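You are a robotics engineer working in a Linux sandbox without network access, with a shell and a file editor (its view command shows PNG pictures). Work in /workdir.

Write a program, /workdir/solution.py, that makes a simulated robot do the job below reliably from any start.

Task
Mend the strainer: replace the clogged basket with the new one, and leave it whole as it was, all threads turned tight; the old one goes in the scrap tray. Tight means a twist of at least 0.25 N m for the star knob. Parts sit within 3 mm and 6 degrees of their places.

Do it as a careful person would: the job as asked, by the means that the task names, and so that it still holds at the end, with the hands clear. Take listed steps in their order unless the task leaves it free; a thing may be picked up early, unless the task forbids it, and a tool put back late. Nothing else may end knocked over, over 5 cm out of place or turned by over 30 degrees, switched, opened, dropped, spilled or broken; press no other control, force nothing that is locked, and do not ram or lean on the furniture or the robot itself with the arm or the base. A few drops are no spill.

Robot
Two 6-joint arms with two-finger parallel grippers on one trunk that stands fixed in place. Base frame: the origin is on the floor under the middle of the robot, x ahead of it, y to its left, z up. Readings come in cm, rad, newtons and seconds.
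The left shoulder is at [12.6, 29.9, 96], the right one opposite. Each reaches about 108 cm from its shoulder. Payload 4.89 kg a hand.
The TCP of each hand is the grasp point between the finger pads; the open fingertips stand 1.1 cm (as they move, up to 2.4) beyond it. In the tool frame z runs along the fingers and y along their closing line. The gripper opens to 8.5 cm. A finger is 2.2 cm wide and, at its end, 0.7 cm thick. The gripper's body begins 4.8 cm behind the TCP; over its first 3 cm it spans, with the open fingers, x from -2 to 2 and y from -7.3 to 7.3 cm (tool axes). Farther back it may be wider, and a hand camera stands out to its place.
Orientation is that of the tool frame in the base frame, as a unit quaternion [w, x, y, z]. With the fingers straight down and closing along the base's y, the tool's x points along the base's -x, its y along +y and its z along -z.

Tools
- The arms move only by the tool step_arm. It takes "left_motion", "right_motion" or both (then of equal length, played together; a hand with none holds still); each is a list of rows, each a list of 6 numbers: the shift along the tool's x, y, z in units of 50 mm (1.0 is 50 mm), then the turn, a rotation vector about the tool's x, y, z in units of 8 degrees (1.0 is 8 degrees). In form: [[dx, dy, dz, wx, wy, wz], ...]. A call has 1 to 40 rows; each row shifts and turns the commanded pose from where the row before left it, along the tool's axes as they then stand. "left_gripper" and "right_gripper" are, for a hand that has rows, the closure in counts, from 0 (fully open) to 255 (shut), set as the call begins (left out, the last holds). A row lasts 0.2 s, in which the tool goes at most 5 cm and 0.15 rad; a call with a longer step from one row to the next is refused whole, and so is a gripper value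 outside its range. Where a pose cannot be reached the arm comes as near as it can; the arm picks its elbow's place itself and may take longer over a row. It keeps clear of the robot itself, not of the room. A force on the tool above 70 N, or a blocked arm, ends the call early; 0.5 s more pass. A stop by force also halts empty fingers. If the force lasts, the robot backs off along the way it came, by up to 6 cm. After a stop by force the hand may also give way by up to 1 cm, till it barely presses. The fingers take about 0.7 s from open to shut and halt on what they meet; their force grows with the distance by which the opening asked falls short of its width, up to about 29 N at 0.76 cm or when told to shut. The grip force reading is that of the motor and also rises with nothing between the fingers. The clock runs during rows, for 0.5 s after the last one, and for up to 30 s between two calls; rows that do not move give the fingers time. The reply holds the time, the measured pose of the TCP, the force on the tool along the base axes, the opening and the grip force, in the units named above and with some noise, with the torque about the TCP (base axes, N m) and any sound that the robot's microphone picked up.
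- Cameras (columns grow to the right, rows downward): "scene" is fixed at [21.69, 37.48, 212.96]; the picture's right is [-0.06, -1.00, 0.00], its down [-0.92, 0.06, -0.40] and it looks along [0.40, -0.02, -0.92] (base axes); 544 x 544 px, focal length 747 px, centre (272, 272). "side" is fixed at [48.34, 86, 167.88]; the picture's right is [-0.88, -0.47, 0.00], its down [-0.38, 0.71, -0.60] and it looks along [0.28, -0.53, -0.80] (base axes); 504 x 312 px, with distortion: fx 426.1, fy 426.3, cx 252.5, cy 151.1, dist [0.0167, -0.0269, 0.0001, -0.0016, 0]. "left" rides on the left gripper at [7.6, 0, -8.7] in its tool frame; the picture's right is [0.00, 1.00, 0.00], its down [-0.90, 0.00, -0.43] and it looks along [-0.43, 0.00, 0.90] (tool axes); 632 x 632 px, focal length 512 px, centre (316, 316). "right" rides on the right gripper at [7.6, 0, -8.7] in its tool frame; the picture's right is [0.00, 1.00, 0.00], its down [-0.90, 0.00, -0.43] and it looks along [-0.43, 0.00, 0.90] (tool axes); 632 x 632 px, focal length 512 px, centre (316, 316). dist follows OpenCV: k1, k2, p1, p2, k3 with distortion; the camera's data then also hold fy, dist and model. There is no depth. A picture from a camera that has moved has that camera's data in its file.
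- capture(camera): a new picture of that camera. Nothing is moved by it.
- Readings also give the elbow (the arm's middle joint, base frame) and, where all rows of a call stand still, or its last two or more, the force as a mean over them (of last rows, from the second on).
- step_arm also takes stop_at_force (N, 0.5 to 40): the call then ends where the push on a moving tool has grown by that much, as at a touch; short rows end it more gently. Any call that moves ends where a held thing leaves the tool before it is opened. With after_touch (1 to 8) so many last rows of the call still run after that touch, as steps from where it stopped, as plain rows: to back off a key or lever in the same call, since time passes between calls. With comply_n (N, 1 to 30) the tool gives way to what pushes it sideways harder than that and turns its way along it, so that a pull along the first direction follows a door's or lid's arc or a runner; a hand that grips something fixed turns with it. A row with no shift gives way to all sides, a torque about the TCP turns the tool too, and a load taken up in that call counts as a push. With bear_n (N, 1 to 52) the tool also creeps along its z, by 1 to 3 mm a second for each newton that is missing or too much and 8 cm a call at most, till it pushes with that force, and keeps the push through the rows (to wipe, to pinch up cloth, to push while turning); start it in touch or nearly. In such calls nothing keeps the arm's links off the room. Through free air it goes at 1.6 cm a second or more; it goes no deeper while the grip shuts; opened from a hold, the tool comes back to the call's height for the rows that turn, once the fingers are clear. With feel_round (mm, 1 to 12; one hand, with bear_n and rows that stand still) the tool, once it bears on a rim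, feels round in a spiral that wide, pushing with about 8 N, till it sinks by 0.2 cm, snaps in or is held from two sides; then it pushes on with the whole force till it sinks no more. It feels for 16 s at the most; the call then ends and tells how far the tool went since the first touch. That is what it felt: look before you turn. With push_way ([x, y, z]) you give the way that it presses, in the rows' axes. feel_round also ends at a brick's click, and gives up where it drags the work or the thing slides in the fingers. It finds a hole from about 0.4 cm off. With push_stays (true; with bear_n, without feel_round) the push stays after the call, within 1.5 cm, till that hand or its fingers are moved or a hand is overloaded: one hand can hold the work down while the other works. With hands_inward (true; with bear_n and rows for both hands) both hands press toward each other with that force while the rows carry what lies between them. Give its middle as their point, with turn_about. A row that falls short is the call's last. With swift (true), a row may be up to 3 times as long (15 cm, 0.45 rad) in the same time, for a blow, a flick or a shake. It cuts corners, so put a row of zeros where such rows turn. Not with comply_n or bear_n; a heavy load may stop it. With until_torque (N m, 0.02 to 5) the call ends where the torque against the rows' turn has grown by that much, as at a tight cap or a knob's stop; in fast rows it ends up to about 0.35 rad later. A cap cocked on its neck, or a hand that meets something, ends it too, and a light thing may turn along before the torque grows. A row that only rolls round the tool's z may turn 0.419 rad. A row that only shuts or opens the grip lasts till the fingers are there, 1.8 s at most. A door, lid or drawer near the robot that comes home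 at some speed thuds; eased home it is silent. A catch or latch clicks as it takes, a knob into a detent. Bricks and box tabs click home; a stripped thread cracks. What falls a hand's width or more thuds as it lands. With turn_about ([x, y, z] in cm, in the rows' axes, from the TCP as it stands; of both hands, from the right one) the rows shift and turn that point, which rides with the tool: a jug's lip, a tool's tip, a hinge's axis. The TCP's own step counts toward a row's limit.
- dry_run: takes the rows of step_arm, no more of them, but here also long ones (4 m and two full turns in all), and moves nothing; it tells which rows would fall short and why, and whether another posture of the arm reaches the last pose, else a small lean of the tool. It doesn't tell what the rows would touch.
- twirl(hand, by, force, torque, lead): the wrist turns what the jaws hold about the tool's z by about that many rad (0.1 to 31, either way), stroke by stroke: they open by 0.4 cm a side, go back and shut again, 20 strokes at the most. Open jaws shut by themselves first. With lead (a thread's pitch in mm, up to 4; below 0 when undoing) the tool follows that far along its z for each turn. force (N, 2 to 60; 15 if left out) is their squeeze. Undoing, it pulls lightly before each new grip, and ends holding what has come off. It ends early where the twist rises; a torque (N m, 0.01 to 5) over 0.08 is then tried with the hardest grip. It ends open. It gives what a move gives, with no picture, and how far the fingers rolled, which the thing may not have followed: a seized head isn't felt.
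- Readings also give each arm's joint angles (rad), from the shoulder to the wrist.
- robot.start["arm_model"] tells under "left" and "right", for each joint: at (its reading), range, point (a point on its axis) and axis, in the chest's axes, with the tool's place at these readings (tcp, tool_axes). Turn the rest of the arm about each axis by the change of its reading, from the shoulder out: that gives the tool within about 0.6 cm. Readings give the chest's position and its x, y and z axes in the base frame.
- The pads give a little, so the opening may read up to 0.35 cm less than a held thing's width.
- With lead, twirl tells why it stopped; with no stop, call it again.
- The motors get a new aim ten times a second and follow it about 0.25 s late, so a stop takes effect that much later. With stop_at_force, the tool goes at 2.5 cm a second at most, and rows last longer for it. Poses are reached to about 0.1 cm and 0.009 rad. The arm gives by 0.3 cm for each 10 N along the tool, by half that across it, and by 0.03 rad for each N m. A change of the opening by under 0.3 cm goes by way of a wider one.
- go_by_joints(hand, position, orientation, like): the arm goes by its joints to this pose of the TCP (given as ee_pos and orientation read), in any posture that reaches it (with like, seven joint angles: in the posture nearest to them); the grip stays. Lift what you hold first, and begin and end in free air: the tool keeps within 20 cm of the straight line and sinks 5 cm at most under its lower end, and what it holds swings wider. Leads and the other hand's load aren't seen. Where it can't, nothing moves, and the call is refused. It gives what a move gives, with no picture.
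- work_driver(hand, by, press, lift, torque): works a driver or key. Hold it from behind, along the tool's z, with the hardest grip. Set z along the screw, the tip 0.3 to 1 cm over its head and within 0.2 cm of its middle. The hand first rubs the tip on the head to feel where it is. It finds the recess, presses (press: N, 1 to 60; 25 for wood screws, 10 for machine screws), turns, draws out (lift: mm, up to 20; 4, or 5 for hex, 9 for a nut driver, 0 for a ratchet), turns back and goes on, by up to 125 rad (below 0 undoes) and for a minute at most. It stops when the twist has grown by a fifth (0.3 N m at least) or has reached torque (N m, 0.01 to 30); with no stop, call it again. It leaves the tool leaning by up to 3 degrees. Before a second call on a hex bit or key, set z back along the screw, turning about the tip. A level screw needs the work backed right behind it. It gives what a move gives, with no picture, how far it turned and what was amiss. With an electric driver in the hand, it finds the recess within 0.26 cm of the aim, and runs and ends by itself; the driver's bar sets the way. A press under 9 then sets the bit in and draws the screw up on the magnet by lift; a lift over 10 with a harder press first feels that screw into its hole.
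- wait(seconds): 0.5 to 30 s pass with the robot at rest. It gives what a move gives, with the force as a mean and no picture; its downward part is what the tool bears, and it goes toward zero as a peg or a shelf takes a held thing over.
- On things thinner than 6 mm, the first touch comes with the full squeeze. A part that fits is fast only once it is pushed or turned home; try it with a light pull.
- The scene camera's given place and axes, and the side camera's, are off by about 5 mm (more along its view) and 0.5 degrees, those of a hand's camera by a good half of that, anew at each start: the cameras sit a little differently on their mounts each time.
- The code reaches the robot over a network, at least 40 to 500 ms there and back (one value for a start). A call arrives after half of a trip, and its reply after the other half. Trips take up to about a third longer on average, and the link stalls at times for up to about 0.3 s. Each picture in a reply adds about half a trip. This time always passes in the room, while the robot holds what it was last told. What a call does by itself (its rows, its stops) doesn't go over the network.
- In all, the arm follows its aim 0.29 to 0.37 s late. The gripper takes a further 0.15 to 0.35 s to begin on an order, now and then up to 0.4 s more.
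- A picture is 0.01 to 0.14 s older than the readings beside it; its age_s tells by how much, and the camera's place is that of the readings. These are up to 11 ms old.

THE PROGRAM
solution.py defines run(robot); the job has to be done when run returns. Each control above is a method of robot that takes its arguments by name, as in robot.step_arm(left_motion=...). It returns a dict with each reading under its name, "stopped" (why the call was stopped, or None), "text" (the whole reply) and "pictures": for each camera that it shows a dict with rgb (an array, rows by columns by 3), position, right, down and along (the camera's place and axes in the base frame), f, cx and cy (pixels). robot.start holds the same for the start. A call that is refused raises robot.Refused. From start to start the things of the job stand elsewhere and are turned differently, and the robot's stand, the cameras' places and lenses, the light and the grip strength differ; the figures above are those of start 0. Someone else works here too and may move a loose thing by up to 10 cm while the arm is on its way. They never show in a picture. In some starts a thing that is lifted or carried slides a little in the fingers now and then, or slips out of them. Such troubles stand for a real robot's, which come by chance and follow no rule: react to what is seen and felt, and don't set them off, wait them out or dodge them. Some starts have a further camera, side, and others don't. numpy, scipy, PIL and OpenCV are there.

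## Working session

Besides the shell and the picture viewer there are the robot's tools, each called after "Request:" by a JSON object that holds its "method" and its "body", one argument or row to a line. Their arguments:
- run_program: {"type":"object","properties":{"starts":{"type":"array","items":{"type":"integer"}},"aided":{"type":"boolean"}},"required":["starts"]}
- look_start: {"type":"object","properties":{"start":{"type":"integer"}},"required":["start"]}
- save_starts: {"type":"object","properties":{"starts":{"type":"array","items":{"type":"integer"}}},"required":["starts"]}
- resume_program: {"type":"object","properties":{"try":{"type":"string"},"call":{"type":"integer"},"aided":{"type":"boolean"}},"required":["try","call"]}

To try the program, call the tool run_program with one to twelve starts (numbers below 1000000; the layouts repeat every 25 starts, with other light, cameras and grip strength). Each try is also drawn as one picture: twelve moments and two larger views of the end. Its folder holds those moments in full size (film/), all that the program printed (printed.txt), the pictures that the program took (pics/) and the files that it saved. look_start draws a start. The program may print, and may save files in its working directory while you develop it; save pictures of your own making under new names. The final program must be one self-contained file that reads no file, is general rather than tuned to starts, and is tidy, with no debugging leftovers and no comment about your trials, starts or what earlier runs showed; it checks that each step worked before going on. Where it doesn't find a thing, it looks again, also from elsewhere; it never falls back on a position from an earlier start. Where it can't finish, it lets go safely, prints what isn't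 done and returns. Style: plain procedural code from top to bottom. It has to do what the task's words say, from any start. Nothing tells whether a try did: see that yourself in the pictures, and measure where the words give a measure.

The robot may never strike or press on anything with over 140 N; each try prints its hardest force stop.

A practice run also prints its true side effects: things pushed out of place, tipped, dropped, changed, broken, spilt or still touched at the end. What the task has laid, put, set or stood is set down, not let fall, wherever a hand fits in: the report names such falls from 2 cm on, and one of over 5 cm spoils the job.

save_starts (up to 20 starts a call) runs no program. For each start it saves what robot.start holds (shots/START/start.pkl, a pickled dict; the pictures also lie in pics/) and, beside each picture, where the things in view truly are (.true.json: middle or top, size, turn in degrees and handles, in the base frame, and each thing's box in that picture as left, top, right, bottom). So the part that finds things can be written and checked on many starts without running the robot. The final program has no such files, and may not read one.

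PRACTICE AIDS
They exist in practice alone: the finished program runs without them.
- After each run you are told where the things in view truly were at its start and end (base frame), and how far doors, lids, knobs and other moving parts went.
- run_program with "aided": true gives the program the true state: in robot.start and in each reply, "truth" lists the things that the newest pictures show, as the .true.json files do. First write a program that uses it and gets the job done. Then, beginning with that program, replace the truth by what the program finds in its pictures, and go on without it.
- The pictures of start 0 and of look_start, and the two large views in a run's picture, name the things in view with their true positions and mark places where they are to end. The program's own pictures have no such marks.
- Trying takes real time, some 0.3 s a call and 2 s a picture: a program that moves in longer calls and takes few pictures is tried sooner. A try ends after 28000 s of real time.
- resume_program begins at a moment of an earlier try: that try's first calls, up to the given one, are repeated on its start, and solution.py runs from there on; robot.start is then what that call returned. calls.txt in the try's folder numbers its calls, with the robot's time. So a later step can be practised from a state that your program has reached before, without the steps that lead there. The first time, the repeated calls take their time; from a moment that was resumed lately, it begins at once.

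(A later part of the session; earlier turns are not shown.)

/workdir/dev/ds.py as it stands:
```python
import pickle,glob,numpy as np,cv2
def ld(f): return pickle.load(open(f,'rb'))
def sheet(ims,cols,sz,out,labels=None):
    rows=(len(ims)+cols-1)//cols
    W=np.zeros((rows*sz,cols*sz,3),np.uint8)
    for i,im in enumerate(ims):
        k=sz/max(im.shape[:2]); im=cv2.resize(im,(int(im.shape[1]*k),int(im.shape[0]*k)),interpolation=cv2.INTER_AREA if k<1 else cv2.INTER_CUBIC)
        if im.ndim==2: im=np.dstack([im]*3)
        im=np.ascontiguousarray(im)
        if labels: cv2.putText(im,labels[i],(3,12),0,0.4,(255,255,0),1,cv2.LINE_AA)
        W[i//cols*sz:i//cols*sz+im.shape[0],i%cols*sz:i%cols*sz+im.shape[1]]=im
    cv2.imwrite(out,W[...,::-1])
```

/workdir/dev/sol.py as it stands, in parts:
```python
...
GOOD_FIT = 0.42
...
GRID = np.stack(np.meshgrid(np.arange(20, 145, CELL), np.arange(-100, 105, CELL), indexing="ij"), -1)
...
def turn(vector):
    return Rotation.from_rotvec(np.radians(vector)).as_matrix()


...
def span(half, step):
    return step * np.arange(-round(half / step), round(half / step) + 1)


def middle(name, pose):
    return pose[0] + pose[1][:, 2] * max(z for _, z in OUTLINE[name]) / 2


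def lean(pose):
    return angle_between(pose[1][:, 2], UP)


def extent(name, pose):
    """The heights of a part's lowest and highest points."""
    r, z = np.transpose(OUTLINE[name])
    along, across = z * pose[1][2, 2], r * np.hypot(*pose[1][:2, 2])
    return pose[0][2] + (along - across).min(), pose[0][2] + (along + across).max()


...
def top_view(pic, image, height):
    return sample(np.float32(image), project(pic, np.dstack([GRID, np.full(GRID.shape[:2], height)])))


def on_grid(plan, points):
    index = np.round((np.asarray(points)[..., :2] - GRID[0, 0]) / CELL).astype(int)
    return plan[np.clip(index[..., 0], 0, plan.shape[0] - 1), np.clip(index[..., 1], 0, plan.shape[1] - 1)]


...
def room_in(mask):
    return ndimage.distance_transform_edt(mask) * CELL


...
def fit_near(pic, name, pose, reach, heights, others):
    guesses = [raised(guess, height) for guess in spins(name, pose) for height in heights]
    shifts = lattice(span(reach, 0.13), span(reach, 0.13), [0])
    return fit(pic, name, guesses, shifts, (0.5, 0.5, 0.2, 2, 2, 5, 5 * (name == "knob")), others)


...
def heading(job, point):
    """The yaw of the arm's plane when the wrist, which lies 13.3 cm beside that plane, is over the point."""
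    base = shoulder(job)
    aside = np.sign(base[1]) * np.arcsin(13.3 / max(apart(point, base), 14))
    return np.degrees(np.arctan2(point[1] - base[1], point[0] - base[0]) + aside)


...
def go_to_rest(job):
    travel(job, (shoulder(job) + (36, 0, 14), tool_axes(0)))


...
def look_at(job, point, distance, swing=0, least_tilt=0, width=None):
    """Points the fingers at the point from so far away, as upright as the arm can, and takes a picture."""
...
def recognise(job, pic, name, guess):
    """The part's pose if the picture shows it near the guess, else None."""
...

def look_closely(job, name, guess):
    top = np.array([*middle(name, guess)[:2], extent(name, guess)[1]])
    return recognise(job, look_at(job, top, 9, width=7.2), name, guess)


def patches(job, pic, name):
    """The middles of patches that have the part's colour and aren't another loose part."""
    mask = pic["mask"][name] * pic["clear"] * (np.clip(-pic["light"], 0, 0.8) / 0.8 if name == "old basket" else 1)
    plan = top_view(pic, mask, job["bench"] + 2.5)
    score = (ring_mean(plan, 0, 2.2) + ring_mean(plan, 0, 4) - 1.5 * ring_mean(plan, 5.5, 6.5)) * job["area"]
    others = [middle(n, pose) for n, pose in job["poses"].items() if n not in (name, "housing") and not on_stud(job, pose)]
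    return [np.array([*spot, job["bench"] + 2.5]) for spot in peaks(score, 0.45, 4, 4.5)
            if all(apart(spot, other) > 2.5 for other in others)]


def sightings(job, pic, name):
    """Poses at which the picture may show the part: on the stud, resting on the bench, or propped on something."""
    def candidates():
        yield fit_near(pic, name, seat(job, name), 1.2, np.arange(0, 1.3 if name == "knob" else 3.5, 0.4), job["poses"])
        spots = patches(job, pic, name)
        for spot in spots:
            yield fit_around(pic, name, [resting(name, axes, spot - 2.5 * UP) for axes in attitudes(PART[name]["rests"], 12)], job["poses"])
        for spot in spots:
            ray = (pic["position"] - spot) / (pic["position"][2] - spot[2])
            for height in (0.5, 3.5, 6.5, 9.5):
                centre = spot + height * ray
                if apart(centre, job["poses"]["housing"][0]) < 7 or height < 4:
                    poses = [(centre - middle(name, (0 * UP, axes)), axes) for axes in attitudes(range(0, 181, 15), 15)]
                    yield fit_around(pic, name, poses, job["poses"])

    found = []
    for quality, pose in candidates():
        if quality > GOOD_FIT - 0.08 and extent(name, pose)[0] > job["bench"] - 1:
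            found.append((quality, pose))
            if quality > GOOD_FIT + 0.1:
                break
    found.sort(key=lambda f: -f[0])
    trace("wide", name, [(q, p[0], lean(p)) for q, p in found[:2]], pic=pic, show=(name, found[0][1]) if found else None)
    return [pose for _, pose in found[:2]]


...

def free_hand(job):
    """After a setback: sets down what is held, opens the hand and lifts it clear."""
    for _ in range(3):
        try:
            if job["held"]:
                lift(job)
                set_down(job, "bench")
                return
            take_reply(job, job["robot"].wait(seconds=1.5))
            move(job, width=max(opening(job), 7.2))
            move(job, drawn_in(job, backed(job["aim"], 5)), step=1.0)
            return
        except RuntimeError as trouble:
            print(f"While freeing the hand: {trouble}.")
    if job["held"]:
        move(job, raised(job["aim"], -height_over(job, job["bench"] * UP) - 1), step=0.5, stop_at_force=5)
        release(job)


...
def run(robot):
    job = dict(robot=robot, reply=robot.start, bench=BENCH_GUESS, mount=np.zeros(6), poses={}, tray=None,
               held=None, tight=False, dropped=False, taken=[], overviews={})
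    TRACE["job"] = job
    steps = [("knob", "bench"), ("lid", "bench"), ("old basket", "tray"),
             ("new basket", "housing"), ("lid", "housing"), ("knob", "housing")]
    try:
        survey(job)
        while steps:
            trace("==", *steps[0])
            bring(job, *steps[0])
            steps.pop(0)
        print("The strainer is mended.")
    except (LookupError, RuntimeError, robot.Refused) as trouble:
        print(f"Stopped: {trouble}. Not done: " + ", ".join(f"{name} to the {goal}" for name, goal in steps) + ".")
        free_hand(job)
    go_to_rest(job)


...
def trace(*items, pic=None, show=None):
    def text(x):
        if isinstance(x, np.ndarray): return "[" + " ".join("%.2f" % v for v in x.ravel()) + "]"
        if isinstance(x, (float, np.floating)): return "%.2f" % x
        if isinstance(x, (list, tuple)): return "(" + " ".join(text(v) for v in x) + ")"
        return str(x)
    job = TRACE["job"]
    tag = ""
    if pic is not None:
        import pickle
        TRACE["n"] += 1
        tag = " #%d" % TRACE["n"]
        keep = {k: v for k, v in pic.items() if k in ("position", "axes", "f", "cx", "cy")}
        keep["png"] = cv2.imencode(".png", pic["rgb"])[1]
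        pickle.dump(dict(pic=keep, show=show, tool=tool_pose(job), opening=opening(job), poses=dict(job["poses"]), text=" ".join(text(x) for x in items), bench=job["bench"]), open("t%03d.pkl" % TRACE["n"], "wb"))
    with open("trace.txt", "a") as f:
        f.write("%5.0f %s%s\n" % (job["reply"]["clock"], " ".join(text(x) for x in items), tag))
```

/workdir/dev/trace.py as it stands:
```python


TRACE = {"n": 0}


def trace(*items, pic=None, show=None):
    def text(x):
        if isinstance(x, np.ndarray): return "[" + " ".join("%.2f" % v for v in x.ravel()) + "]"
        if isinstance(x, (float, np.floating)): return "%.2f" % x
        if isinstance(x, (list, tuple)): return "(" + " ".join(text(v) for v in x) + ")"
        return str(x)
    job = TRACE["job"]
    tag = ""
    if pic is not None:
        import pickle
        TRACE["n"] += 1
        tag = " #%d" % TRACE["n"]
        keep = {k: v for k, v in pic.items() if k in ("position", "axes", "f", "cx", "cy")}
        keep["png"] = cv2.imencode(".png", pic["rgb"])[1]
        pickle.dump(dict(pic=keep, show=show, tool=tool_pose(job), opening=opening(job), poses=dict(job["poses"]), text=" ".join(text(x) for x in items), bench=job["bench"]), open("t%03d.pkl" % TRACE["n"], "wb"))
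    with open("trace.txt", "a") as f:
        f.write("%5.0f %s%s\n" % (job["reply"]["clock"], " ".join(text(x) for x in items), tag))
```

View /tmp/v/a.png

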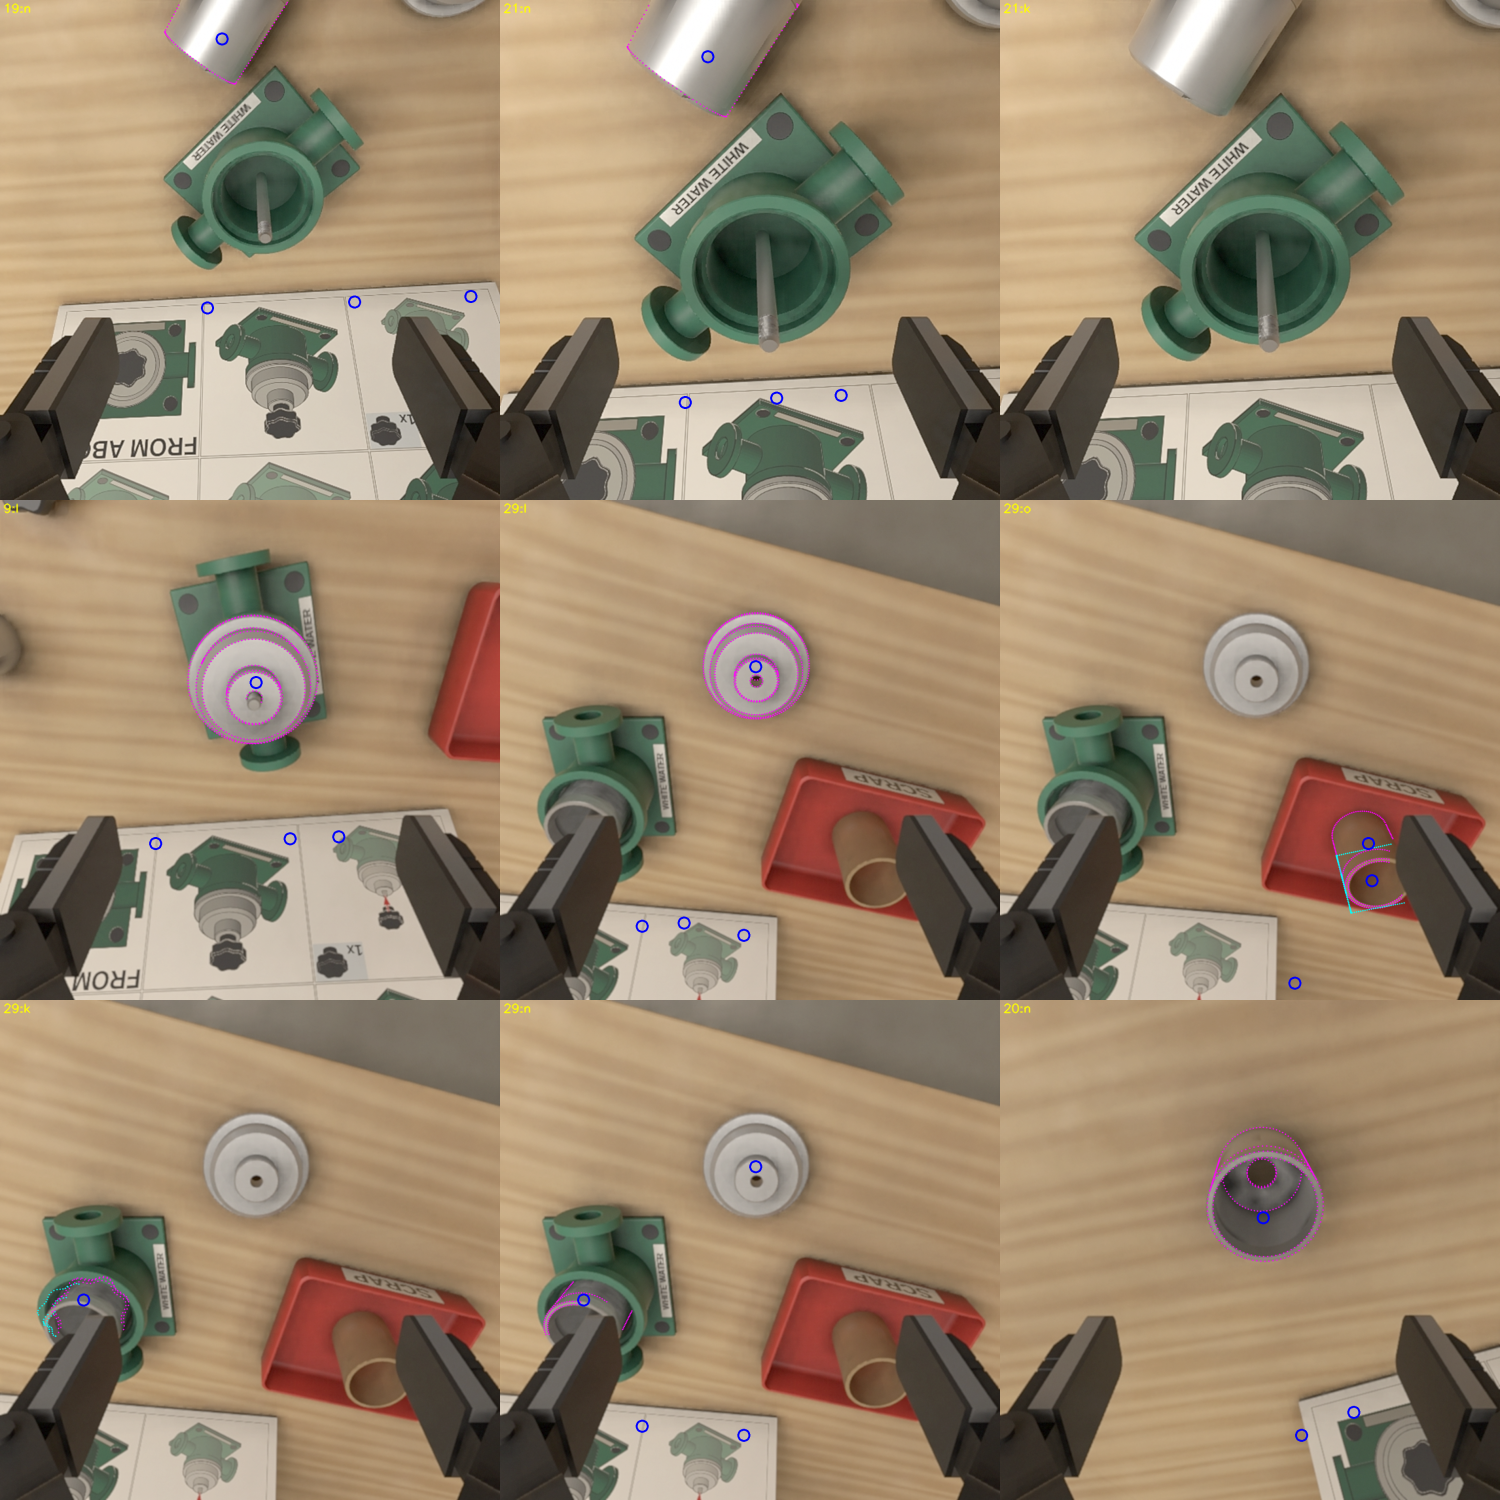

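```bash
cd /workdir/dev; python - <<'EOF'
def rep(s,a,b):
    assert s.count(a)==1,(s.count(a),a)
    return s.replace(a,b)
def between(s,a,b,new):
    i=s.index(a); j=s.index(b,i); return s[:i]+new+s[j:]
s=open('part2.py').read()
s=between(s,'def look_closely','def patches','''def look_closely(job, name, guess):
    """From the side, a basket looks the same either way round, so a lying one is viewed from one of its ends."""
    top, axis = np.array([*middle(name, guess)[:2], extent(name, guess)[1]]), guess[1][:, 2]
    if "basket" not in name or abs(lean(guess) - 90) > 30:
        return recognise(job, look_at(job, top, 9, width=7.2), name, guess)
    swing = (np.degrees(np.arctan2(axis[1], axis[0])) - heading(job, top) + 90) % 180 - 90
    pic = look_at(job, top, 9, swing, 20, width=7.2)
    flipped = 2 * middle(name, guess) - guess[0], guess[1] @ turn([0, 180, 0])
    fits = [fit_near(pic, name, pose, 1.5, span(0.4, 0.4), job["poses"]) for pose in (guess, flipped)]
    trace("ends", [q for q, _ in fits])
    return recognise(job, pic, name, max(fits, key=lambda f: f[0])[1])


''')
s=rep(s,'''    plan = top_view(pic, mask, job["bench"] + 2.5)
''','''    behind = GRID + (GRID - pic["position"][:2]) * 2.5 / (pic["position"][2] - job["bench"] - 2.5)
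    plan = top_view(pic, mask, job["bench"] + 2.5) * on_grid(room_in(job["area"]) > 1.5, behind)
''')
s=rep(s,'''            if quality > GOOD_FIT + 0.1:
                break''','''            if quality > GOOD_FIT + 0.13:
                break''')
s=rep(s,'''("knob", "housing")]''','''("knob", "housing"), ("old basket", "tray")]''')
s=rep(s,'''        free_hand(job)
    go_to_rest(job)
''','''        free_hand(job)
    try:
        go_to_rest(job)
    except (RuntimeError, robot.Refused) as trouble:
        print(f"The arm hasn't reached its rest: {trouble}.")
''')
open('part2.py','w').write(s)
s=open('trace.py').read()
s=s.replace('''    with open("trace.txt", "a") as f:
        f.write("%5.0f %s%s\\n" % (job["reply"]["clock"],''','''    if items[0] in ("==", "!!"):
        import pickle
        state = {k: v for k, v in job.items() if k not in ("robot", "reply", "overviews")}
        state["card"] = np.float16(state["card"])
        import gzip
        with gzip.open("state%04d.pkl.gz" % job["reply"]["clock"], "wb", 1) as f:
            pickle.dump(state, f)
    with open("trace.txt", "a") as f:
        f.write("%5.0f %s%s\\n" % (job["reply"]["clock"],''')
open('trace.py','w').write(s)
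EOF
cat part1.py part2.py trace.py > sol.py; python ts.py 010_start8 19:n 010_start1 29:o 29:n 20:n; cp sol.py ../solution.py; df -h /workdir | tail -1; du -sh ../runs/010_start1
```

```text
010_start8 19:n 0s [[82.8, 17.8]] [(np.float64(0.63), [83.7, 16.2, 76.7], 90)]
010_start1 29:o 1s [[84.5, 59.2], [80.2, 57.2], [101.2, 56.5]] [(np.float64(0.62), [80.9, 57.1, 74.2], 1), (np.float64(0.51), [85.3, 56.5, 76.7], 89)]
010_start1 29:n 1s [[66.5, 43.0], [81.8, 31.0]] [(np.float64(0.61), [65.9, 42.8, 80.8], 163), (np.float64(0.53), [80.5, 32.9, 75.2], 1)]
010_start1 20:n 0s [[82.2, 11.2]] [(np.float64(0.71), [80.2, 11.6, 73.9], 0)]
/dev/vda        252G  2.1G   80G   3% /
43M	../runs/010_start1
```

Request:
{"method": "run_program", "body": {
  "starts": [3000,3002,3004,3006,3009,3012,3015,3017,3018,3020,3023,3024]
}}

```text
start 3000: the program ran to its end; ended at 707 s after 170 calls; force stops 0; side effects: none; picture: runs/011_start3000/film.png
truly, at the start (base frame, cm): strainer housing middle [75.2, 34.2, 79.8], turned -122.0 degrees; basket middle [74.8, 9.6, 77.4], turned -27.0 degrees; strainer lid middle [75.2, 34.2, 82.1], turned -122.0 degrees; star knob middle [75.2, 34.2, 86.0], turned -122.0 degrees; scrap top [84.8, 58.3, 74.4], turned -111.0 degrees
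truly, at the end (base frame, cm): strainer housing middle [75.2, 34.2, 79.8], turned -122.0 degrees; basket middle [75.3, 34.2, 78.7], turned -8.0 degrees; strainer lid middle [75.2, 34.1, 82.1], turned -122.0 degrees; star knob middle [75.2, 34.2, 86.0], turned -148.0 degrees; clogged basket middle [84.9, 58.2, 77.8], turned -104.0 degrees; scrap top [84.8, 58.3, 74.4], turned -111.0 degrees
The strainer is mended.

start 3002: the program ran to its end; ended at 664 s after 159 calls; force stops 0; side effects: none; picture: runs/011_start3002/film.png
truly, at the start (base frame, cm): strainer housing middle [84.5, 28.4, 79.8], turned -38.0 degrees; basket middle [90.9, -0.7, 77.4], turned -161.0 degrees; strainer lid middle [84.5, 28.4, 82.1], turned -38.0 degrees; star knob middle [84.5, 28.4, 86.0], turned -38.0 degrees; scrap top [87.5, 52.2, 74.4], turned -72.0 degrees
truly, at the end (base frame, cm): strainer housing middle [84.5, 28.4, 79.8], turned -38.0 degrees; basket middle [84.7, 28.3, 78.7], turned -143.0 degrees; strainer lid middle [84.6, 28.3, 82.1], turned -30.0 degrees; star knob middle [84.5, 28.4, 86.0], turned -65.0 degrees; clogged basket middle [87.6, 52.2, 77.8], turned -17.0 degrees; scrap top [87.5, 52.2, 74.4], turned -72.0 degrees
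The knob: it has moved; trying again.
The strainer is mended.

start 3004: the program ran to its end; ended at 684 s after 161 calls; force stops 0; side effects: none; picture: runs/011_start3004/film.png
truly, at the start (base frame, cm): strainer housing middle [80.5, 21.0, 79.8], turned -125.0 degrees; basket middle [86.3, -7.0, 77.4], turned 164.0 degrees; strainer lid middle [80.5, 21.0, 82.1], turned -125.0 degrees; star knob middle [80.5, 21.0, 86.0], turned -125.0 degrees; scrap top [96.7, 50.1, 74.4], turned -59.0 degrees
truly, at the end (base frame, cm): strainer housing middle [80.5, 21.0, 79.8], turned -125.0 degrees; basket middle [80.6, 21.1, 78.7], turned -178.0 degrees; strainer lid middle [80.5, 21.1, 82.1], turned -126.0 degrees; star knob middle [80.5, 21.0, 86.0], turned -152.0 degrees; clogged basket middle [96.6, 50.2, 77.8], turned -105.0 degrees; scrap top [96.7, 50.1, 74.4], turned -59.0 degrees
The knob: it has moved; trying again.
The strainer is mended.

start 3006: the program ran to its end; ended at 726 s after 191 calls; force stops 0; side effects: none; picture: runs/011_start3006/film.png
truly, at the start (base frame, cm): strainer housing middle [89.7, 31.7, 79.8], turned -39.0 degrees; basket middle [82.9, -3.9, 77.4], turned -130.0 degrees; strainer lid middle [89.7, 31.7, 82.1], turned -39.0 degrees; star knob middle [89.7, 31.7, 86.0], turned -39.0 degrees; scrap top [91.2, 52.4, 74.4], turned -78.0 degrees
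truly, at the end (base frame, cm): strainer housing middle [89.7, 31.7, 79.8], turned -39.0 degrees; basket middle [89.7, 31.8, 78.7], turned -110.0 degrees; strainer lid middle [89.8, 31.7, 82.1], turned -37.0 degrees; star knob middle [89.7, 31.7, 86.0], turned -77.0 degrees; clogged basket middle [91.4, 52.6, 77.8], turned -20.0 degrees; scrap top [91.2, 52.4, 74.4], turned -78.0 degrees
The new basket: it slipped out of the fingers; trying again.
The lid: it slipped out of the fingers; trying again.
The strainer is mended.

start 3009: the program ran to its end; ended at 673 s after 227 calls; force stops 0; side effects: none; picture: runs/011_start3009/film.png
truly, at the start (base frame, cm): strainer housing middle [80.1, -31.0, 79.8], turned -157.0 degrees; basket middle [63.4, -36.1, 77.4], turned -106.0 degrees; strainer lid middle [80.1, -31.0, 82.1], turned -157.0 degrees; star knob middle [80.1, -31.0, 86.0], turned -157.0 degrees; scrap top [94.3, -14.4, 74.4], turned -169.0 degrees; leaflet middle [91.2, -57.5, 87.3], turned -121.0 degrees
truly, at the end (base frame, cm): strainer housing middle [80.1, -31.0, 79.8], turned -157.0 degrees; basket middle [80.2, -31.1, 78.7], turned -100.0 degrees; strainer lid middle [80.1, -31.1, 82.1], turned -153.0 degrees; star knob middle [69.2, -57.0, 75.6], turned -23.0 degrees; clogged basket middle [94.3, -14.3, 77.8], turned -145.0 degrees; scrap top [94.3, -14.4, 74.4], turned -169.0 degrees
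The knob: it has moved; trying again.
The knob: it has moved; trying again.
The knob: it has moved; trying again.
The knob: it has moved; trying again.
The knob: it has moved; trying again.
The knob: it has moved; trying again.
The knob: it has moved; trying again.
The knob: it has moved; trying again.
The knob: it has moved; trying again.
The knob: it has moved; trying again.
The knob: it has moved; trying again.
Stopped: the knob couldn't be brought to the housing. Not done: knob to the housing, old basket to the tray.

start 3012: the program ran to its end; ended at 677 s after 155 calls; force stops 0; side effects: none; picture: runs/011_start3012/film.png
truly, at the start (base frame, cm): strainer housing middle [84.8, -22.1, 79.8], turned -129.0 degrees; basket middle [69.1, -27.9, 77.4], turned 59.0 degrees; strainer lid middle [84.8, -22.1, 82.1], turned -129.0 degrees; star knob middle [84.8, -22.1, 86.0], turned -129.0 degrees; scrap top [98.3, -4.9, 74.4], turned -114.0 degrees
truly, at the end (base frame, cm): strainer housing middle [84.8, -22.1, 79.8], turned -129.0 degrees; basket middle [84.8, -22.1, 78.7], turned 63.0 degrees; strainer lid middle [84.9, -22.0, 82.1], turned -129.0 degrees; star knob middle [84.8, -22.1, 86.0], turned -163.0 degrees; clogged basket middle [98.3, -4.9, 77.8], turned -119.0 degrees; scrap top [98.3, -4.9, 74.4], turned -114.0 degrees
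The strainer is mended.

start 3015: the program ran to its end; ended at 610 s after 209 calls; force stops 0; side effects: none; picture: runs/011_start3015/film.png
truly, at the start (base frame, cm): strainer housing middle [78.4, 25.2, 79.8], turned -79.0 degrees; basket middle [97.5, -1.9, 77.4], turned 4.0 degrees; strainer lid middle [78.4, 25.2, 82.1], turned -79.0 degrees; star knob middle [78.4, 25.2, 86.0], turned -79.0 degrees; scrap top [80.2, 50.4, 74.4], turned -81.0 degrees; scrap tray middle [80.2, 50.4, 76.0], turned -81.0 degrees
truly, at the end (base frame, cm): strainer housing middle [78.4, 25.2, 79.8], turned -79.0 degrees; basket middle [94.4, 2.7, 77.4], turned 3.0 degrees; strainer lid middle [68.5, 14.2, 76.4], turned -89.0 degrees; star knob middle [73.0, 6.3, 75.4], turned -94.0 degrees; clogged basket middle [80.2, 50.4, 77.8], turned -66.0 degrees; scrap top [80.2, 50.4, 74.4], turned -81.0 degrees
The old basket: it slipped out of the fingers; trying again.
The new basket: it has moved; trying again.
Stopped: the new basket wasn't found. Not done: new basket to the housing, lid to the housing, knob to the housing, old basket to the tray.

start 3017: the program ran to its end; ended at 688 s after 163 calls; force stops 0; side effects: none; picture: runs/011_start3017/film.png
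truly, at the start (base frame, cm): strainer housing middle [91.7, 31.2, 79.8], turned -130.0 degrees; basket middle [76.2, 5.2, 77.4], turned -121.0 degrees; strainer lid middle [91.7, 31.2, 82.1], turned -130.0 degrees; star knob middle [91.7, 31.2, 86.0], turned -130.0 degrees; scrap top [89.3, 55.1, 74.4], turned -78.0 degrees
truly, at the end (base frame, cm): strainer housing middle [91.7, 31.2, 79.8], turned -130.0 degrees; basket middle [91.6, 31.1, 78.7], turned -99.0 degrees; strainer lid middle [91.8, 31.2, 82.1], turned -129.0 degrees; star knob middle [91.7, 31.2, 86.0], turned -134.0 degrees; clogged basket middle [89.5, 55.0, 77.8], turned -114.0 degrees; scrap top [89.3, 55.1, 74.4], turned -78.0 degrees
The lid: it slipped out of the fingers; trying again.
The strainer is mended.

start 3018: the program ran to its end; ended at 743 s after 196 calls; force stops 0; side effects: none; picture: runs/011_start3018/film.png
truly, at the start (base frame, cm): strainer housing middle [92.5, 29.1, 79.8], turned -117.0 degrees; basket middle [85.4, 7.6, 77.4], turned -28.0 degrees; strainer lid middle [92.5, 29.1, 82.1], turned -117.0 degrees; star knob middle [92.5, 29.1, 86.0], turned -117.0 degrees; scrap top [80.7, 52.0, 74.4], turned -95.0 degrees
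truly, at the end (base frame, cm): strainer housing middle [92.5, 29.1, 79.8], turned -117.0 degrees; basket middle [92.5, 29.1, 78.7], turned -5.0 degrees; strainer lid middle [92.6, 29.1, 82.1], turned -119.0 degrees; star knob middle [92.5, 29.1, 86.0], turned -148.0 degrees; clogged basket middle [80.9, 52.0, 77.8], turned -102.0 degrees; scrap top [80.7, 52.0, 74.4], turned -95.0 degrees
The old basket: it slipped out of the fingers; trying again.
The new basket: it slipped out of the fingers; trying again.
The lid: it slipped out of the fingers; trying again.
The strainer is mended.

start 3020: the program ran to its end; ended at 656 s after 160 calls; force stops 0; side effects: none; picture: runs/011_start3020/film.png
truly, at the start (base frame, cm): strainer housing middle [89.7, 23.8, 79.8], turned -139.0 degrees; basket middle [90.1, -3.8, 77.4], turned 27.0 degrees; strainer lid middle [89.7, 23.8, 82.1], turned -139.0 degrees; star knob middle [89.7, 23.8, 86.0], turned -139.0 degrees; scrap top [86.8, 54.5, 74.4], turned -62.0 degrees
truly, at the end (base frame, cm): strainer housing middle [89.7, 23.8, 79.8], turned -139.0 degrees; basket middle [89.7, 23.7, 78.7], turned 45.0 degrees; strainer lid middle [89.6, 23.7, 82.1], turned -139.0 degrees; star knob middle [89.7, 23.8, 86.0], turned -173.0 degrees; clogged basket middle [86.9, 54.6, 77.8], turned -117.0 degrees; scrap top [86.8, 54.5, 74.4], turned -62.0 degrees
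The strainer is mended.

start 3023: the program ran to its end; ended at 661 s after 153 calls; force stops 0; side effects: none; picture: runs/011_start3023/film.png
truly, at the start (base frame, cm): strainer housing middle [90.5, 22.6, 79.8], turned -58.0 degrees; basket middle [71.3, 15.1, 77.4], turned -110.0 degrees; strainer lid middle [90.5, 22.6, 82.1], turned -58.0 degrees; star knob middle [90.5, 22.6, 86.0], turned -58.0 degrees; scrap top [75.3, 47.5, 74.4], turned -104.0 degrees
truly, at the end (base frame, cm): strainer housing middle [90.5, 22.6, 79.8], turned -58.0 degrees; basket middle [90.4, 22.6, 78.7], turned -103.0 degrees; strainer lid middle [90.5, 22.5, 82.1], turned -60.0 degrees; star knob middle [90.5, 22.6, 86.0], turned -86.0 degrees; clogged basket middle [75.3, 47.6, 77.8], turned -39.0 degrees; scrap top [75.3, 47.5, 74.4], turned -104.0 degrees
The strainer is mended.

start 3024: the program ran to its end; ended at 760 s after 209 calls; force stops 0; side effects: none; picture: runs/011_start3024/film.png
truly, at the start (base frame, cm): strainer housing middle [85.8, 13.8, 79.8], turned -82.0 degrees; basket middle [95.9, -8.4, 77.4], turned -128.0 degrees; strainer lid middle [85.8, 13.8, 82.1], turned -82.0 degrees; star knob middle [85.8, 13.8, 86.0], turned -82.0 degrees; scrap top [75.7, 40.3, 74.4], turned -86.0 degrees; scrap tray middle [75.7, 40.3, 76.0], turned -86.0 degrees
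truly, at the end (base frame, cm): strainer housing middle [85.8, 13.8, 79.8], turned -82.0 degrees; basket middle [85.7, 13.8, 78.7], turned -126.0 degrees; strainer lid middle [85.8, 13.7, 82.1], turned -82.0 degrees; star knob middle [85.8, 13.8, 86.0], turned -114.0 degrees; clogged basket middle [75.9, 40.2, 77.8], turned -62.0 degrees; scrap top [75.7, 40.3, 74.4], turned -86.0 degrees
The new basket: it has moved; trying again.
The new basket: it has moved; trying again.
The new basket: it has moved; trying again.
The new basket: it has moved; trying again.
The new basket: it has moved; trying again.
The strainer is mended.
```

```bash
cd /workdir/runs; sed -n '/== knob housing/,$p' 011_start3009/trace.txt | cut -c1-170 | head -40; echo; sed -n '/== old basket/,$p' 011_start3015/trace.txt | cut -c1-170| head -70; echo;  sed -n '/== new basket/,/== lid/p' 011_start3024/trace.txt | cut -c1-170
```

```text
  420 == knob housing
  424 near knob 0.79 [73.35 -48.95 74.16] 0.11 #28
  424 grasp knob [73.36 -48.95 77.28] tilt 0.00 width 4.35 6.35
  427 near knob 0.75 [73.33 -48.93 74.09] 0.36 #29
  430 near knob 0.73 [73.34 -48.92 74.08] 0.30 #30
  440 held knob 0.70 [80.17 -30.98 86.87] 0.48 [-0.04 0.06 3.12] #31
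  440 housing 0.79 [-0.01 0.01 0.00]
  443 lined [-0.00 0.01 0.04]
  445 touch 0.01 [-0.06 -0.01 -1.13] (-1.40 3.10 -3.60)
  467 twirl [80.08 -31.16 88.64] the grip shut on nothing (strokes: 2 stopped: the grip shut on nothing)
  470 near knob 0.00 [79.84 -30.99 83.79] 0.03 #32
  472 wide knob () #33
  480 wide knob ((0.75 [70.09 -56.24 74.73] 52.52)) #34
  484 near knob 0.76 [70.04 -56.22 74.77] 52.41 #35
  484 grasp knob [67.49 -58.08 77.30] tilt 50.00 width 4.35 6.35
  489 near knob 0.29 [69.98 -56.31 74.79] 52.63 #36
  489 !! it has moved
  501 near knob 0.76 [70.04 -56.22 74.79] 52.34 #37
  501 grasp knob [67.52 -58.07 77.30] tilt 50.00 width 4.35 6.35
  506 near knob 0.32 [69.97 -56.28 74.80] 52.61 #38
  506 !! it has moved
  517 near knob 0.76 [70.02 -56.22 74.80] 52.43 #39
  517 grasp knob [67.50 -58.06 77.30] tilt 50.00 width 4.35 6.35
  523 near knob 0.33 [69.96 -56.31 74.79] 52.67 #40
  523 !! it has moved
  534 near knob 0.77 [70.05 -56.22 74.80] 52.48 #41
  534 grasp knob [67.51 -58.05 77.30] tilt 50.00 width 4.35 6.35
  540 near knob 0.36 [69.96 -56.31 74.79] 52.69 #42
  540 !! it has moved
  551 near knob 0.77 [70.04 -56.23 74.80] 52.52 #43
  551 grasp knob [67.51 -58.06 77.30] tilt 50.00 width 4.35 6.35
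  557 near knob 0.32 [69.97 -56.30 74.80] 52.65 #44
  557 !! it has moved
  568 near knob 0.74 [70.03 -56.24 74.81] 52.38 #45
  568 grasp knob [67.51 -58.06 77.30] tilt 50.00 width 4.35 6.35
  574 near knob 0.30 [69.97 -56.31 74.79] 52.56 #46
  574 !! it has moved
  585 near knob 0.77 [70.04 -56.22 74.81] 52.43 #47
  585 grasp knob [67.53 -58.06 77.30] tilt 50.00 width 4.35 6.35
  591 near knob 0.32 [69.97 -56.29 74.79] 52.68 #48

  298 == old basket tray
  307 near old basket 0.72 [78.37 25.14 75.38] 0.40 #11
  307 grasp old basket [78.33 25.15 82.73] tilt 0.00 width 5.40 7.40
  310 near old basket 0.70 [78.37 25.13 75.33] 0.42 #12
  314 near old basket 0.60 [78.41 25.15 75.26] 0.46 #13
  321 slip old basket [78.33 25.18 88.61] 0.00 stopped in row 14 (left hand): the held thing left the tool; the commanded pose is now the measured one
  321 !! it slipped out of the fingers
  334 wide old basket ((0.73 [78.49 25.23 75.47] 0.32)) #14
  337 near old basket 0.73 [78.52 25.22 75.35] 0.26 #15
  337 grasp old basket [78.50 25.23 82.70] tilt 0.00 width 5.40 7.40
  340 near old basket 0.66 [78.53 25.21 75.30] 0.41 #16
  343 near old basket 0.60 [78.56 25.20 75.27] 0.50 #17
  355 set old basket [80.37 50.42 74.36] rest 0 tilt 0.50
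  360 held old basket 0.59 [80.30 50.39 83.46] 0.12 [-0.11 -0.09 7.34] #18
  367 down -0.01
  376 near old basket 0.75 [80.23 50.37 74.56] 0.82 #19
  376 == new basket housing
  383 near new basket 0.67 [97.69 -1.93 73.85] 0.56 #20
  383 grasp new basket [97.64 -1.92 78.85] tilt 30.00 width 5.40 7.40
  386 near new basket 0.09 [97.24 -3.66 73.86] 0.44 #21
  386 !! it has moved
  394 near new basket 0.00 [94.86 -2.60 73.89] 1.27 #22
  397 wide new basket ((0.70 [94.59 2.63 73.79] 0.47)) #23
  400 near new basket 0.36 [94.54 2.63 73.87] 0.51 #24
  413 wide new basket ((0.72 [94.60 2.58 73.75] 0.53)) #25
  416 near new basket 0.37 [94.48 2.64 73.90] 0.31 #26
  420 wide new basket ((0.66 [94.57 2.66 73.81] 0.52)) #27
  423 near new basket 0.37 [94.54 2.63 73.86] 0.48 #28
  436 wide new basket ((0.65 [94.61 2.60 73.79] 0.48)) #29
  439 near new basket 0.37 [94.53 2.64 73.85] 0.46 #30
  444 wide new basket () #31
  446 wide new basket () #32
  448 wide new basket () #33
  453 wide new basket ((0.52 [94.62 2.76 73.80] 0.44) (0.38 [90.30 1.66 77.44] 41.78)) #34
  459 near new basket 0.37 [94.52 2.65 73.88] 0.41 #35
  461 near new basket 0.24 [91.16 2.52 78.12] 45.56 #36
  464 wide new basket ((0.50 [94.55 2.49 73.75] 0.38) (0.50 [94.56 2.48 73.74] 0.39)) #37
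  472 near new basket 0.37 [94.50 2.66 73.86] 0.49 #38
  474 near new basket 0.36 [94.48 2.67 73.88] 0.38 #39
  480 wide new basket () #40
  485 wide new basket ((0.65 [94.59 2.70 73.81] 0.54)) #41
  489 near new basket 0.38 [94.54 2.64 73.86] 0.45 #42
  492 wide new basket ((0.53 [94.60 2.56 73.71] 0.30) (0.53 [94.57 2.57 73.75] 0.28)) #43
  497 near new basket 0.38 [94.54 2.65 73.86] 0.40 #44
  499 near new basket 0.39 [94.49 2.66 73.90] 0.37 #45
  503 wide new basket () #46
  505 wide new basket ((0.50 [94.69 2.61 73.75] 0.64) (0.49 [94.67 2.62 73.79] 0.65)) #47
  511 near new basket 0.37 [94.51 2.63 73.86] 0.43 #48
  513 near new basket 0.39 [94.51 2.64 73.86] 0.42 #49
  517 wide new basket () #50
  522 wide new basket () #51
  524 wide new basket ((0.64 [111.40 39.44 76.70] 90.13)) #52
  529 ends (0.02 0.02)
  529 near new basket 0.04 [113.01 37.39 76.71] 89.77 #53
  536 wide new basket () #54
  539 wide new basket () #55
  542 wide new basket () #56
  548 wide new basket () #57
  552 wide new basket () #58
  557 wide new basket () #59
  560 wide new basket ((0.58 [73.18 24.82 76.34] 85.67)) #60
  564 ends (0.01 0.10)
  564 near new basket 0.11 [78.63 24.38 76.22] 95.11 #61
  568 wide new basket ((0.53 [65.77 19.08 82.83] 148.73) (0.36 [68.05 15.84 80.94] 177.63)) #62
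  573 near new basket 0.19 [65.39 17.85 82.82] 149.06 #63
  575 near new basket 0.34 [66.94 14.93 81.01] 176.01 #64
  580 wide new basket () #65
  582 wide new basket () #66
  585 wide new basket () #67
  588 wide new basket () #68

  348 == new basket housing
  354 near new basket 0.67 [95.94 -8.49 73.97] 0.16 #16
  354 grasp new basket [95.94 -8.51 78.97] tilt 35.00 width 5.40 7.40
  357 near new basket 0.43 [95.99 -8.51 73.90] 0.31 #17
  360 near new basket 0.30 [96.14 -8.57 73.93] 0.32 #18
  360 !! it has moved
  368 near new basket 0.69 [95.91 -8.49 73.95] 0.13 #19
  368 grasp new basket [95.91 -8.50 78.95] tilt 35.00 width 5.40 7.40
  371 near new basket 0.43 [96.00 -8.51 73.94] 0.29 #20
  375 near new basket 0.41 [95.99 -8.52 73.91] 0.19 #21
  375 !! it has moved
  382 near new basket 0.69 [95.98 -8.51 73.91] 0.42 #22
  382 grasp new basket [95.95 -8.51 78.91] tilt 35.00 width 5.40 7.40
  386 near new basket 0.43 [96.00 -8.51 73.90] 0.30 #23
  389 near new basket 0.34 [96.16 -8.53 73.91] 0.32 #24
  389 !! it has moved
  397 near new basket 0.69 [95.95 -8.51 73.94] 0.28 #25
  397 grasp new basket [95.94 -8.53 78.94] tilt 35.00 width 5.40 7.40
  400 near new basket 0.42 [95.98 -8.48 73.95] 0.29 #26
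  403 near new basket 0.38 [96.01 -8.51 73.93] 0.17 #27
  403 !! it has moved
  411 near new basket 0.68 [95.90 -8.48 73.94] 0.19 #28
  411 grasp new basket [95.90 -8.50 78.94] tilt 35.00 width 5.40 7.40
  414 near new basket 0.43 [95.98 -8.50 73.92] 0.30 #29
  417 near new basket 0.37 [96.00 -8.50 73.92] 0.18 #30
  417 !! it has moved
  425 near new basket 0.67 [96.00 -8.52 73.92] 0.44 #31
  425 grasp new basket [95.97 -8.52 78.92] tilt 35.00 width 5.40 7.40
  429 near new basket 0.43 [95.97 -8.54 73.91] 0.27 #32
  432 near new basket 0.42 [96.03 -8.48 73.93] 0.22 #33
  441 set new basket [71.50 22.00 73.95] rest 0 tilt 34.71
  447 held new basket 0.72 [71.41 21.85 83.09] 0.68 [2.95 -0.07 4.13] #34
  454 down -0.05
  461 near new basket 0.70 [71.42 21.82 73.90] 0.57 #35
  461 grasp new basket [71.37 21.85 81.26] tilt 0.00 width 5.40 7.40
  465 near new basket 0.67 [71.39 21.84 73.94] 0.64 #36
  468 near new basket 0.61 [71.38 21.83 73.97] 0.78 #37
  478 held new basket 0.70 [85.81 13.66 86.64] 0.61 [-0.20 -0.13 7.47] #38
  478 housing 0.71 [-0.02 -0.01 0.00]
  487 held new basket 0.73 [85.67 13.69 76.79] 0.60 [-0.15 -0.10 7.40] #39
  487 housing 0.74 [-0.04 0.02 0.00]
  489 lined [-0.03 -0.00 0.04]
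  492 touch 0.04 [-0.15 -0.00 -1.44] (-0.20 -0.70 0.60)
  497 near new basket 0.72 [85.64 13.68 75.31] 0.30 #40
  497 == lid housing
```

```bash
cd /workdir/runs; for d in 011_*; do grep -H -B2 -A4 " slip " $d/trace.txt | grep -v '!!' | cut -c10-190 | sed 's/.trace.txt//'; done
```

```text
3006-  357 near new basket 0.68 [82.94 -3.83 73.99] 0.83 #17
3006-  360 near new basket 0.68 [82.93 -3.85 73.99] 0.65 #18
3006:  368 slip new basket [82.46 -3.55 85.85] 0.00 stopped in row 8 (left hand): the held thing left the tool; the commanded pose is now the measured one
3006-  376 wide new basket ((0.76 [83.03 -3.98 73.69] 0.37)) #19
3006-  379 near new basket 0.68 [82.91 -3.94 73.95] 0.64 #20
3006-  379 grasp new basket [82.84 -3.93 81.30] tilt 0.00 width 5.40 7.40

3006-  435 near lid 0.74 [73.58 42.00 73.94] 0.23 #27
3006-  438 near lid 0.78 [73.57 41.99 73.94] 0.16 #28
3006:  446 slip lid [73.49 41.97 89.31] 0.02 stopped in row 12 (left hand): the held thing left the tool; the commanded pose is now the measured one
3006-  454 wide lid ((0.74 [73.82 42.14 73.79] 1.04)) #29
3006-  457 near lid 0.76 [73.64 42.12 74.06] 0.41 #30
3006-  457 grasp lid [73.62 42.12 79.92] tilt 0.00 width 3.20 5.20
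3015-  310 near old basket 0.70 [78.37 25.13 75.33] 0.42 #12
3015-  314 near old basket 0.60 [78.41 25.15 75.26] 0.46 #13
3015:  321 slip old basket [78.33 25.18 88.61] 0.00 stopped in row 14 (left hand): the held thing left the tool; the commanded pose is now the measured one
3015-  334 wide old basket ((0.73 [78.49 25.23 75.47] 0.32)) #14
3015-  337 near old basket 0.73 [78.52 25.22 75.35] 0.26 #15
3015-  337 grasp old basket [78.50 25.23 82.70] tilt 0.00 width 5.40 7.40
3017-  301 set lid [73.75 24.50 74.00] rest 0 tilt 0.10
3017-  306 held lid 0.72 [73.73 24.41 83.08] 0.21 [-0.03 0.10 5.92] #9
3017:  308 slip lid [73.76 24.20 84.35] 0.00 stopped in row 5 (left hand): the held thing left the tool; the commanded pose is now the measured one
3017-  317 wide lid ((0.66 [73.75 24.20 73.81] 1.51)) #10
3017-  320 near lid 0.62 [73.59 24.27 74.14] 1.04 #11
3017-  320 == old basket tray
3018-  311 near old basket 0.60 [92.38 29.14 75.32] 0.54 #12
3018-  314 near old basket 0.55 [92.39 29.15 75.28] 0.48 #13
3018:  324 slip old basket [92.35 29.35 94.01] 0.00 stopped in row 25 (left hand): the held thing left the tool; the commanded pose is now the measured one
3018-  337 wide old basket ((0.67 [92.35 29.25 75.53] 0.24)) #14
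3018-  340 near old basket 0.65 [92.38 29.24 75.44] 0.20 #15
3018-  340 grasp old basket [92.36 29.24 82.78] tilt 0.00 width 5.40 7.40

3018-  388 near new basket 0.60 [85.31 7.64 73.90] 0.36 #21
3018-  391 near new basket 0.62 [85.27 7.67 73.93] 0.44 #22
3018:  398 slip new basket [85.20 7.69 91.65] 0.01 stopped in row 13 (left hand): the held thing left the tool; the commanded pose is now the measured one
3018-  406 wide new basket ((0.68 [85.38 7.53 73.68] 0.47)) #23
3018-  410 near new basket 0.66 [85.27 7.60 73.88] 0.26 #24
3018-  410 grasp new basket [85.24 7.61 81.23] tilt 0.00 width 5.40 7.40

3018-  457 near lid 0.59 [76.81 18.03 73.91] 0.68 #31
3018-  461 near lid 0.67 [76.74 18.03 73.94] 0.06 #32
3018:  468 slip lid [76.78 18.14 89.22] 0.00 stopped in row 12 (left hand): the held thing left the tool; the commanded pose is now the measured one
3018-  476 wide lid ((0.66 [77.00 18.04 73.78] 1.56) (0.43 [91.19 29.61 80.00] 1.29)) #33
3018-  480 near lid 0.60 [76.95 18.03 73.83] 1.12 #34
3018-  480 grasp lid [76.88 18.05 79.72] tilt 0.00 width 3.20 5.20
```

```bash
cd /workdir/dev; python tv.py -c 011_start3009 31 35 36 011_start3015 24 52 60 62 011_start3024 17 18; ls ../runs/011_start3009/film; grep -n -B6 -A3 twirl ../runs/011_start3009/calls.txt | tail -12; grep -h "touch" ../runs/011_*/trace.txt | cut -c1-100 | awk 'NR%3==0'
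```

```text
00_0s.png
01_17s.png
02_31s.png
03_177s.png
04_269s.png
05_301s.png
06_353s.png
07_392s.png
08_467s.png
09_534s.png
10_593s.png
11_673s.png
27-27 250.7 s capture
--
131-131 437.1 s step_arm
132-132 440.1 s step_arm
133-133 440.2 s capture
134-134 442.0 s step_arm
135-135 443.2 s step_arm
136-136 445.1 s step_arm
137:137 466.8 s twirl
138-138 468.4 s step_arm
139-139 470.5 s step_arm
140-140 470.6 s capture
  470 touch 0.02 [-0.02 -0.08 -3.62] (-0.80 0.40 1.80)
  417 touch -0.01 [0.01 -0.02 -3.64] (0.20 -0.70 0.20)
  437 touch 0.06 [-0.00 0.03 -3.57] (0.40 -0.30 0.00)
  497 touch -0.02 [0.02 -0.04 -3.65] (-1.10 -0.40 0.60)
  415 touch -0.03 [-0.01 -0.04 -3.66] (0.30 -0.20 0.60)
  448 touch 0.01 [0.08 0.01 -3.63] (-0.70 0.00 0.90)
  454 touch 0.05 [0.07 0.06 -3.59] (-0.10 0.20 -2.00)
  517 touch 0.06 [0.02 -0.03 -3.58] (0.00 0.30 -0.50)
  431 touch 0.05 [-0.08 -0.08 -3.59] (0.20 0.00 0.00)
  430 touch 0.02 [0.01 -0.09 -3.61] (-1.10 -0.10 -2.40)
  535 touch 0.06 [-0.01 -0.03 -3.59] (-0.70 0.80 0.10)
```

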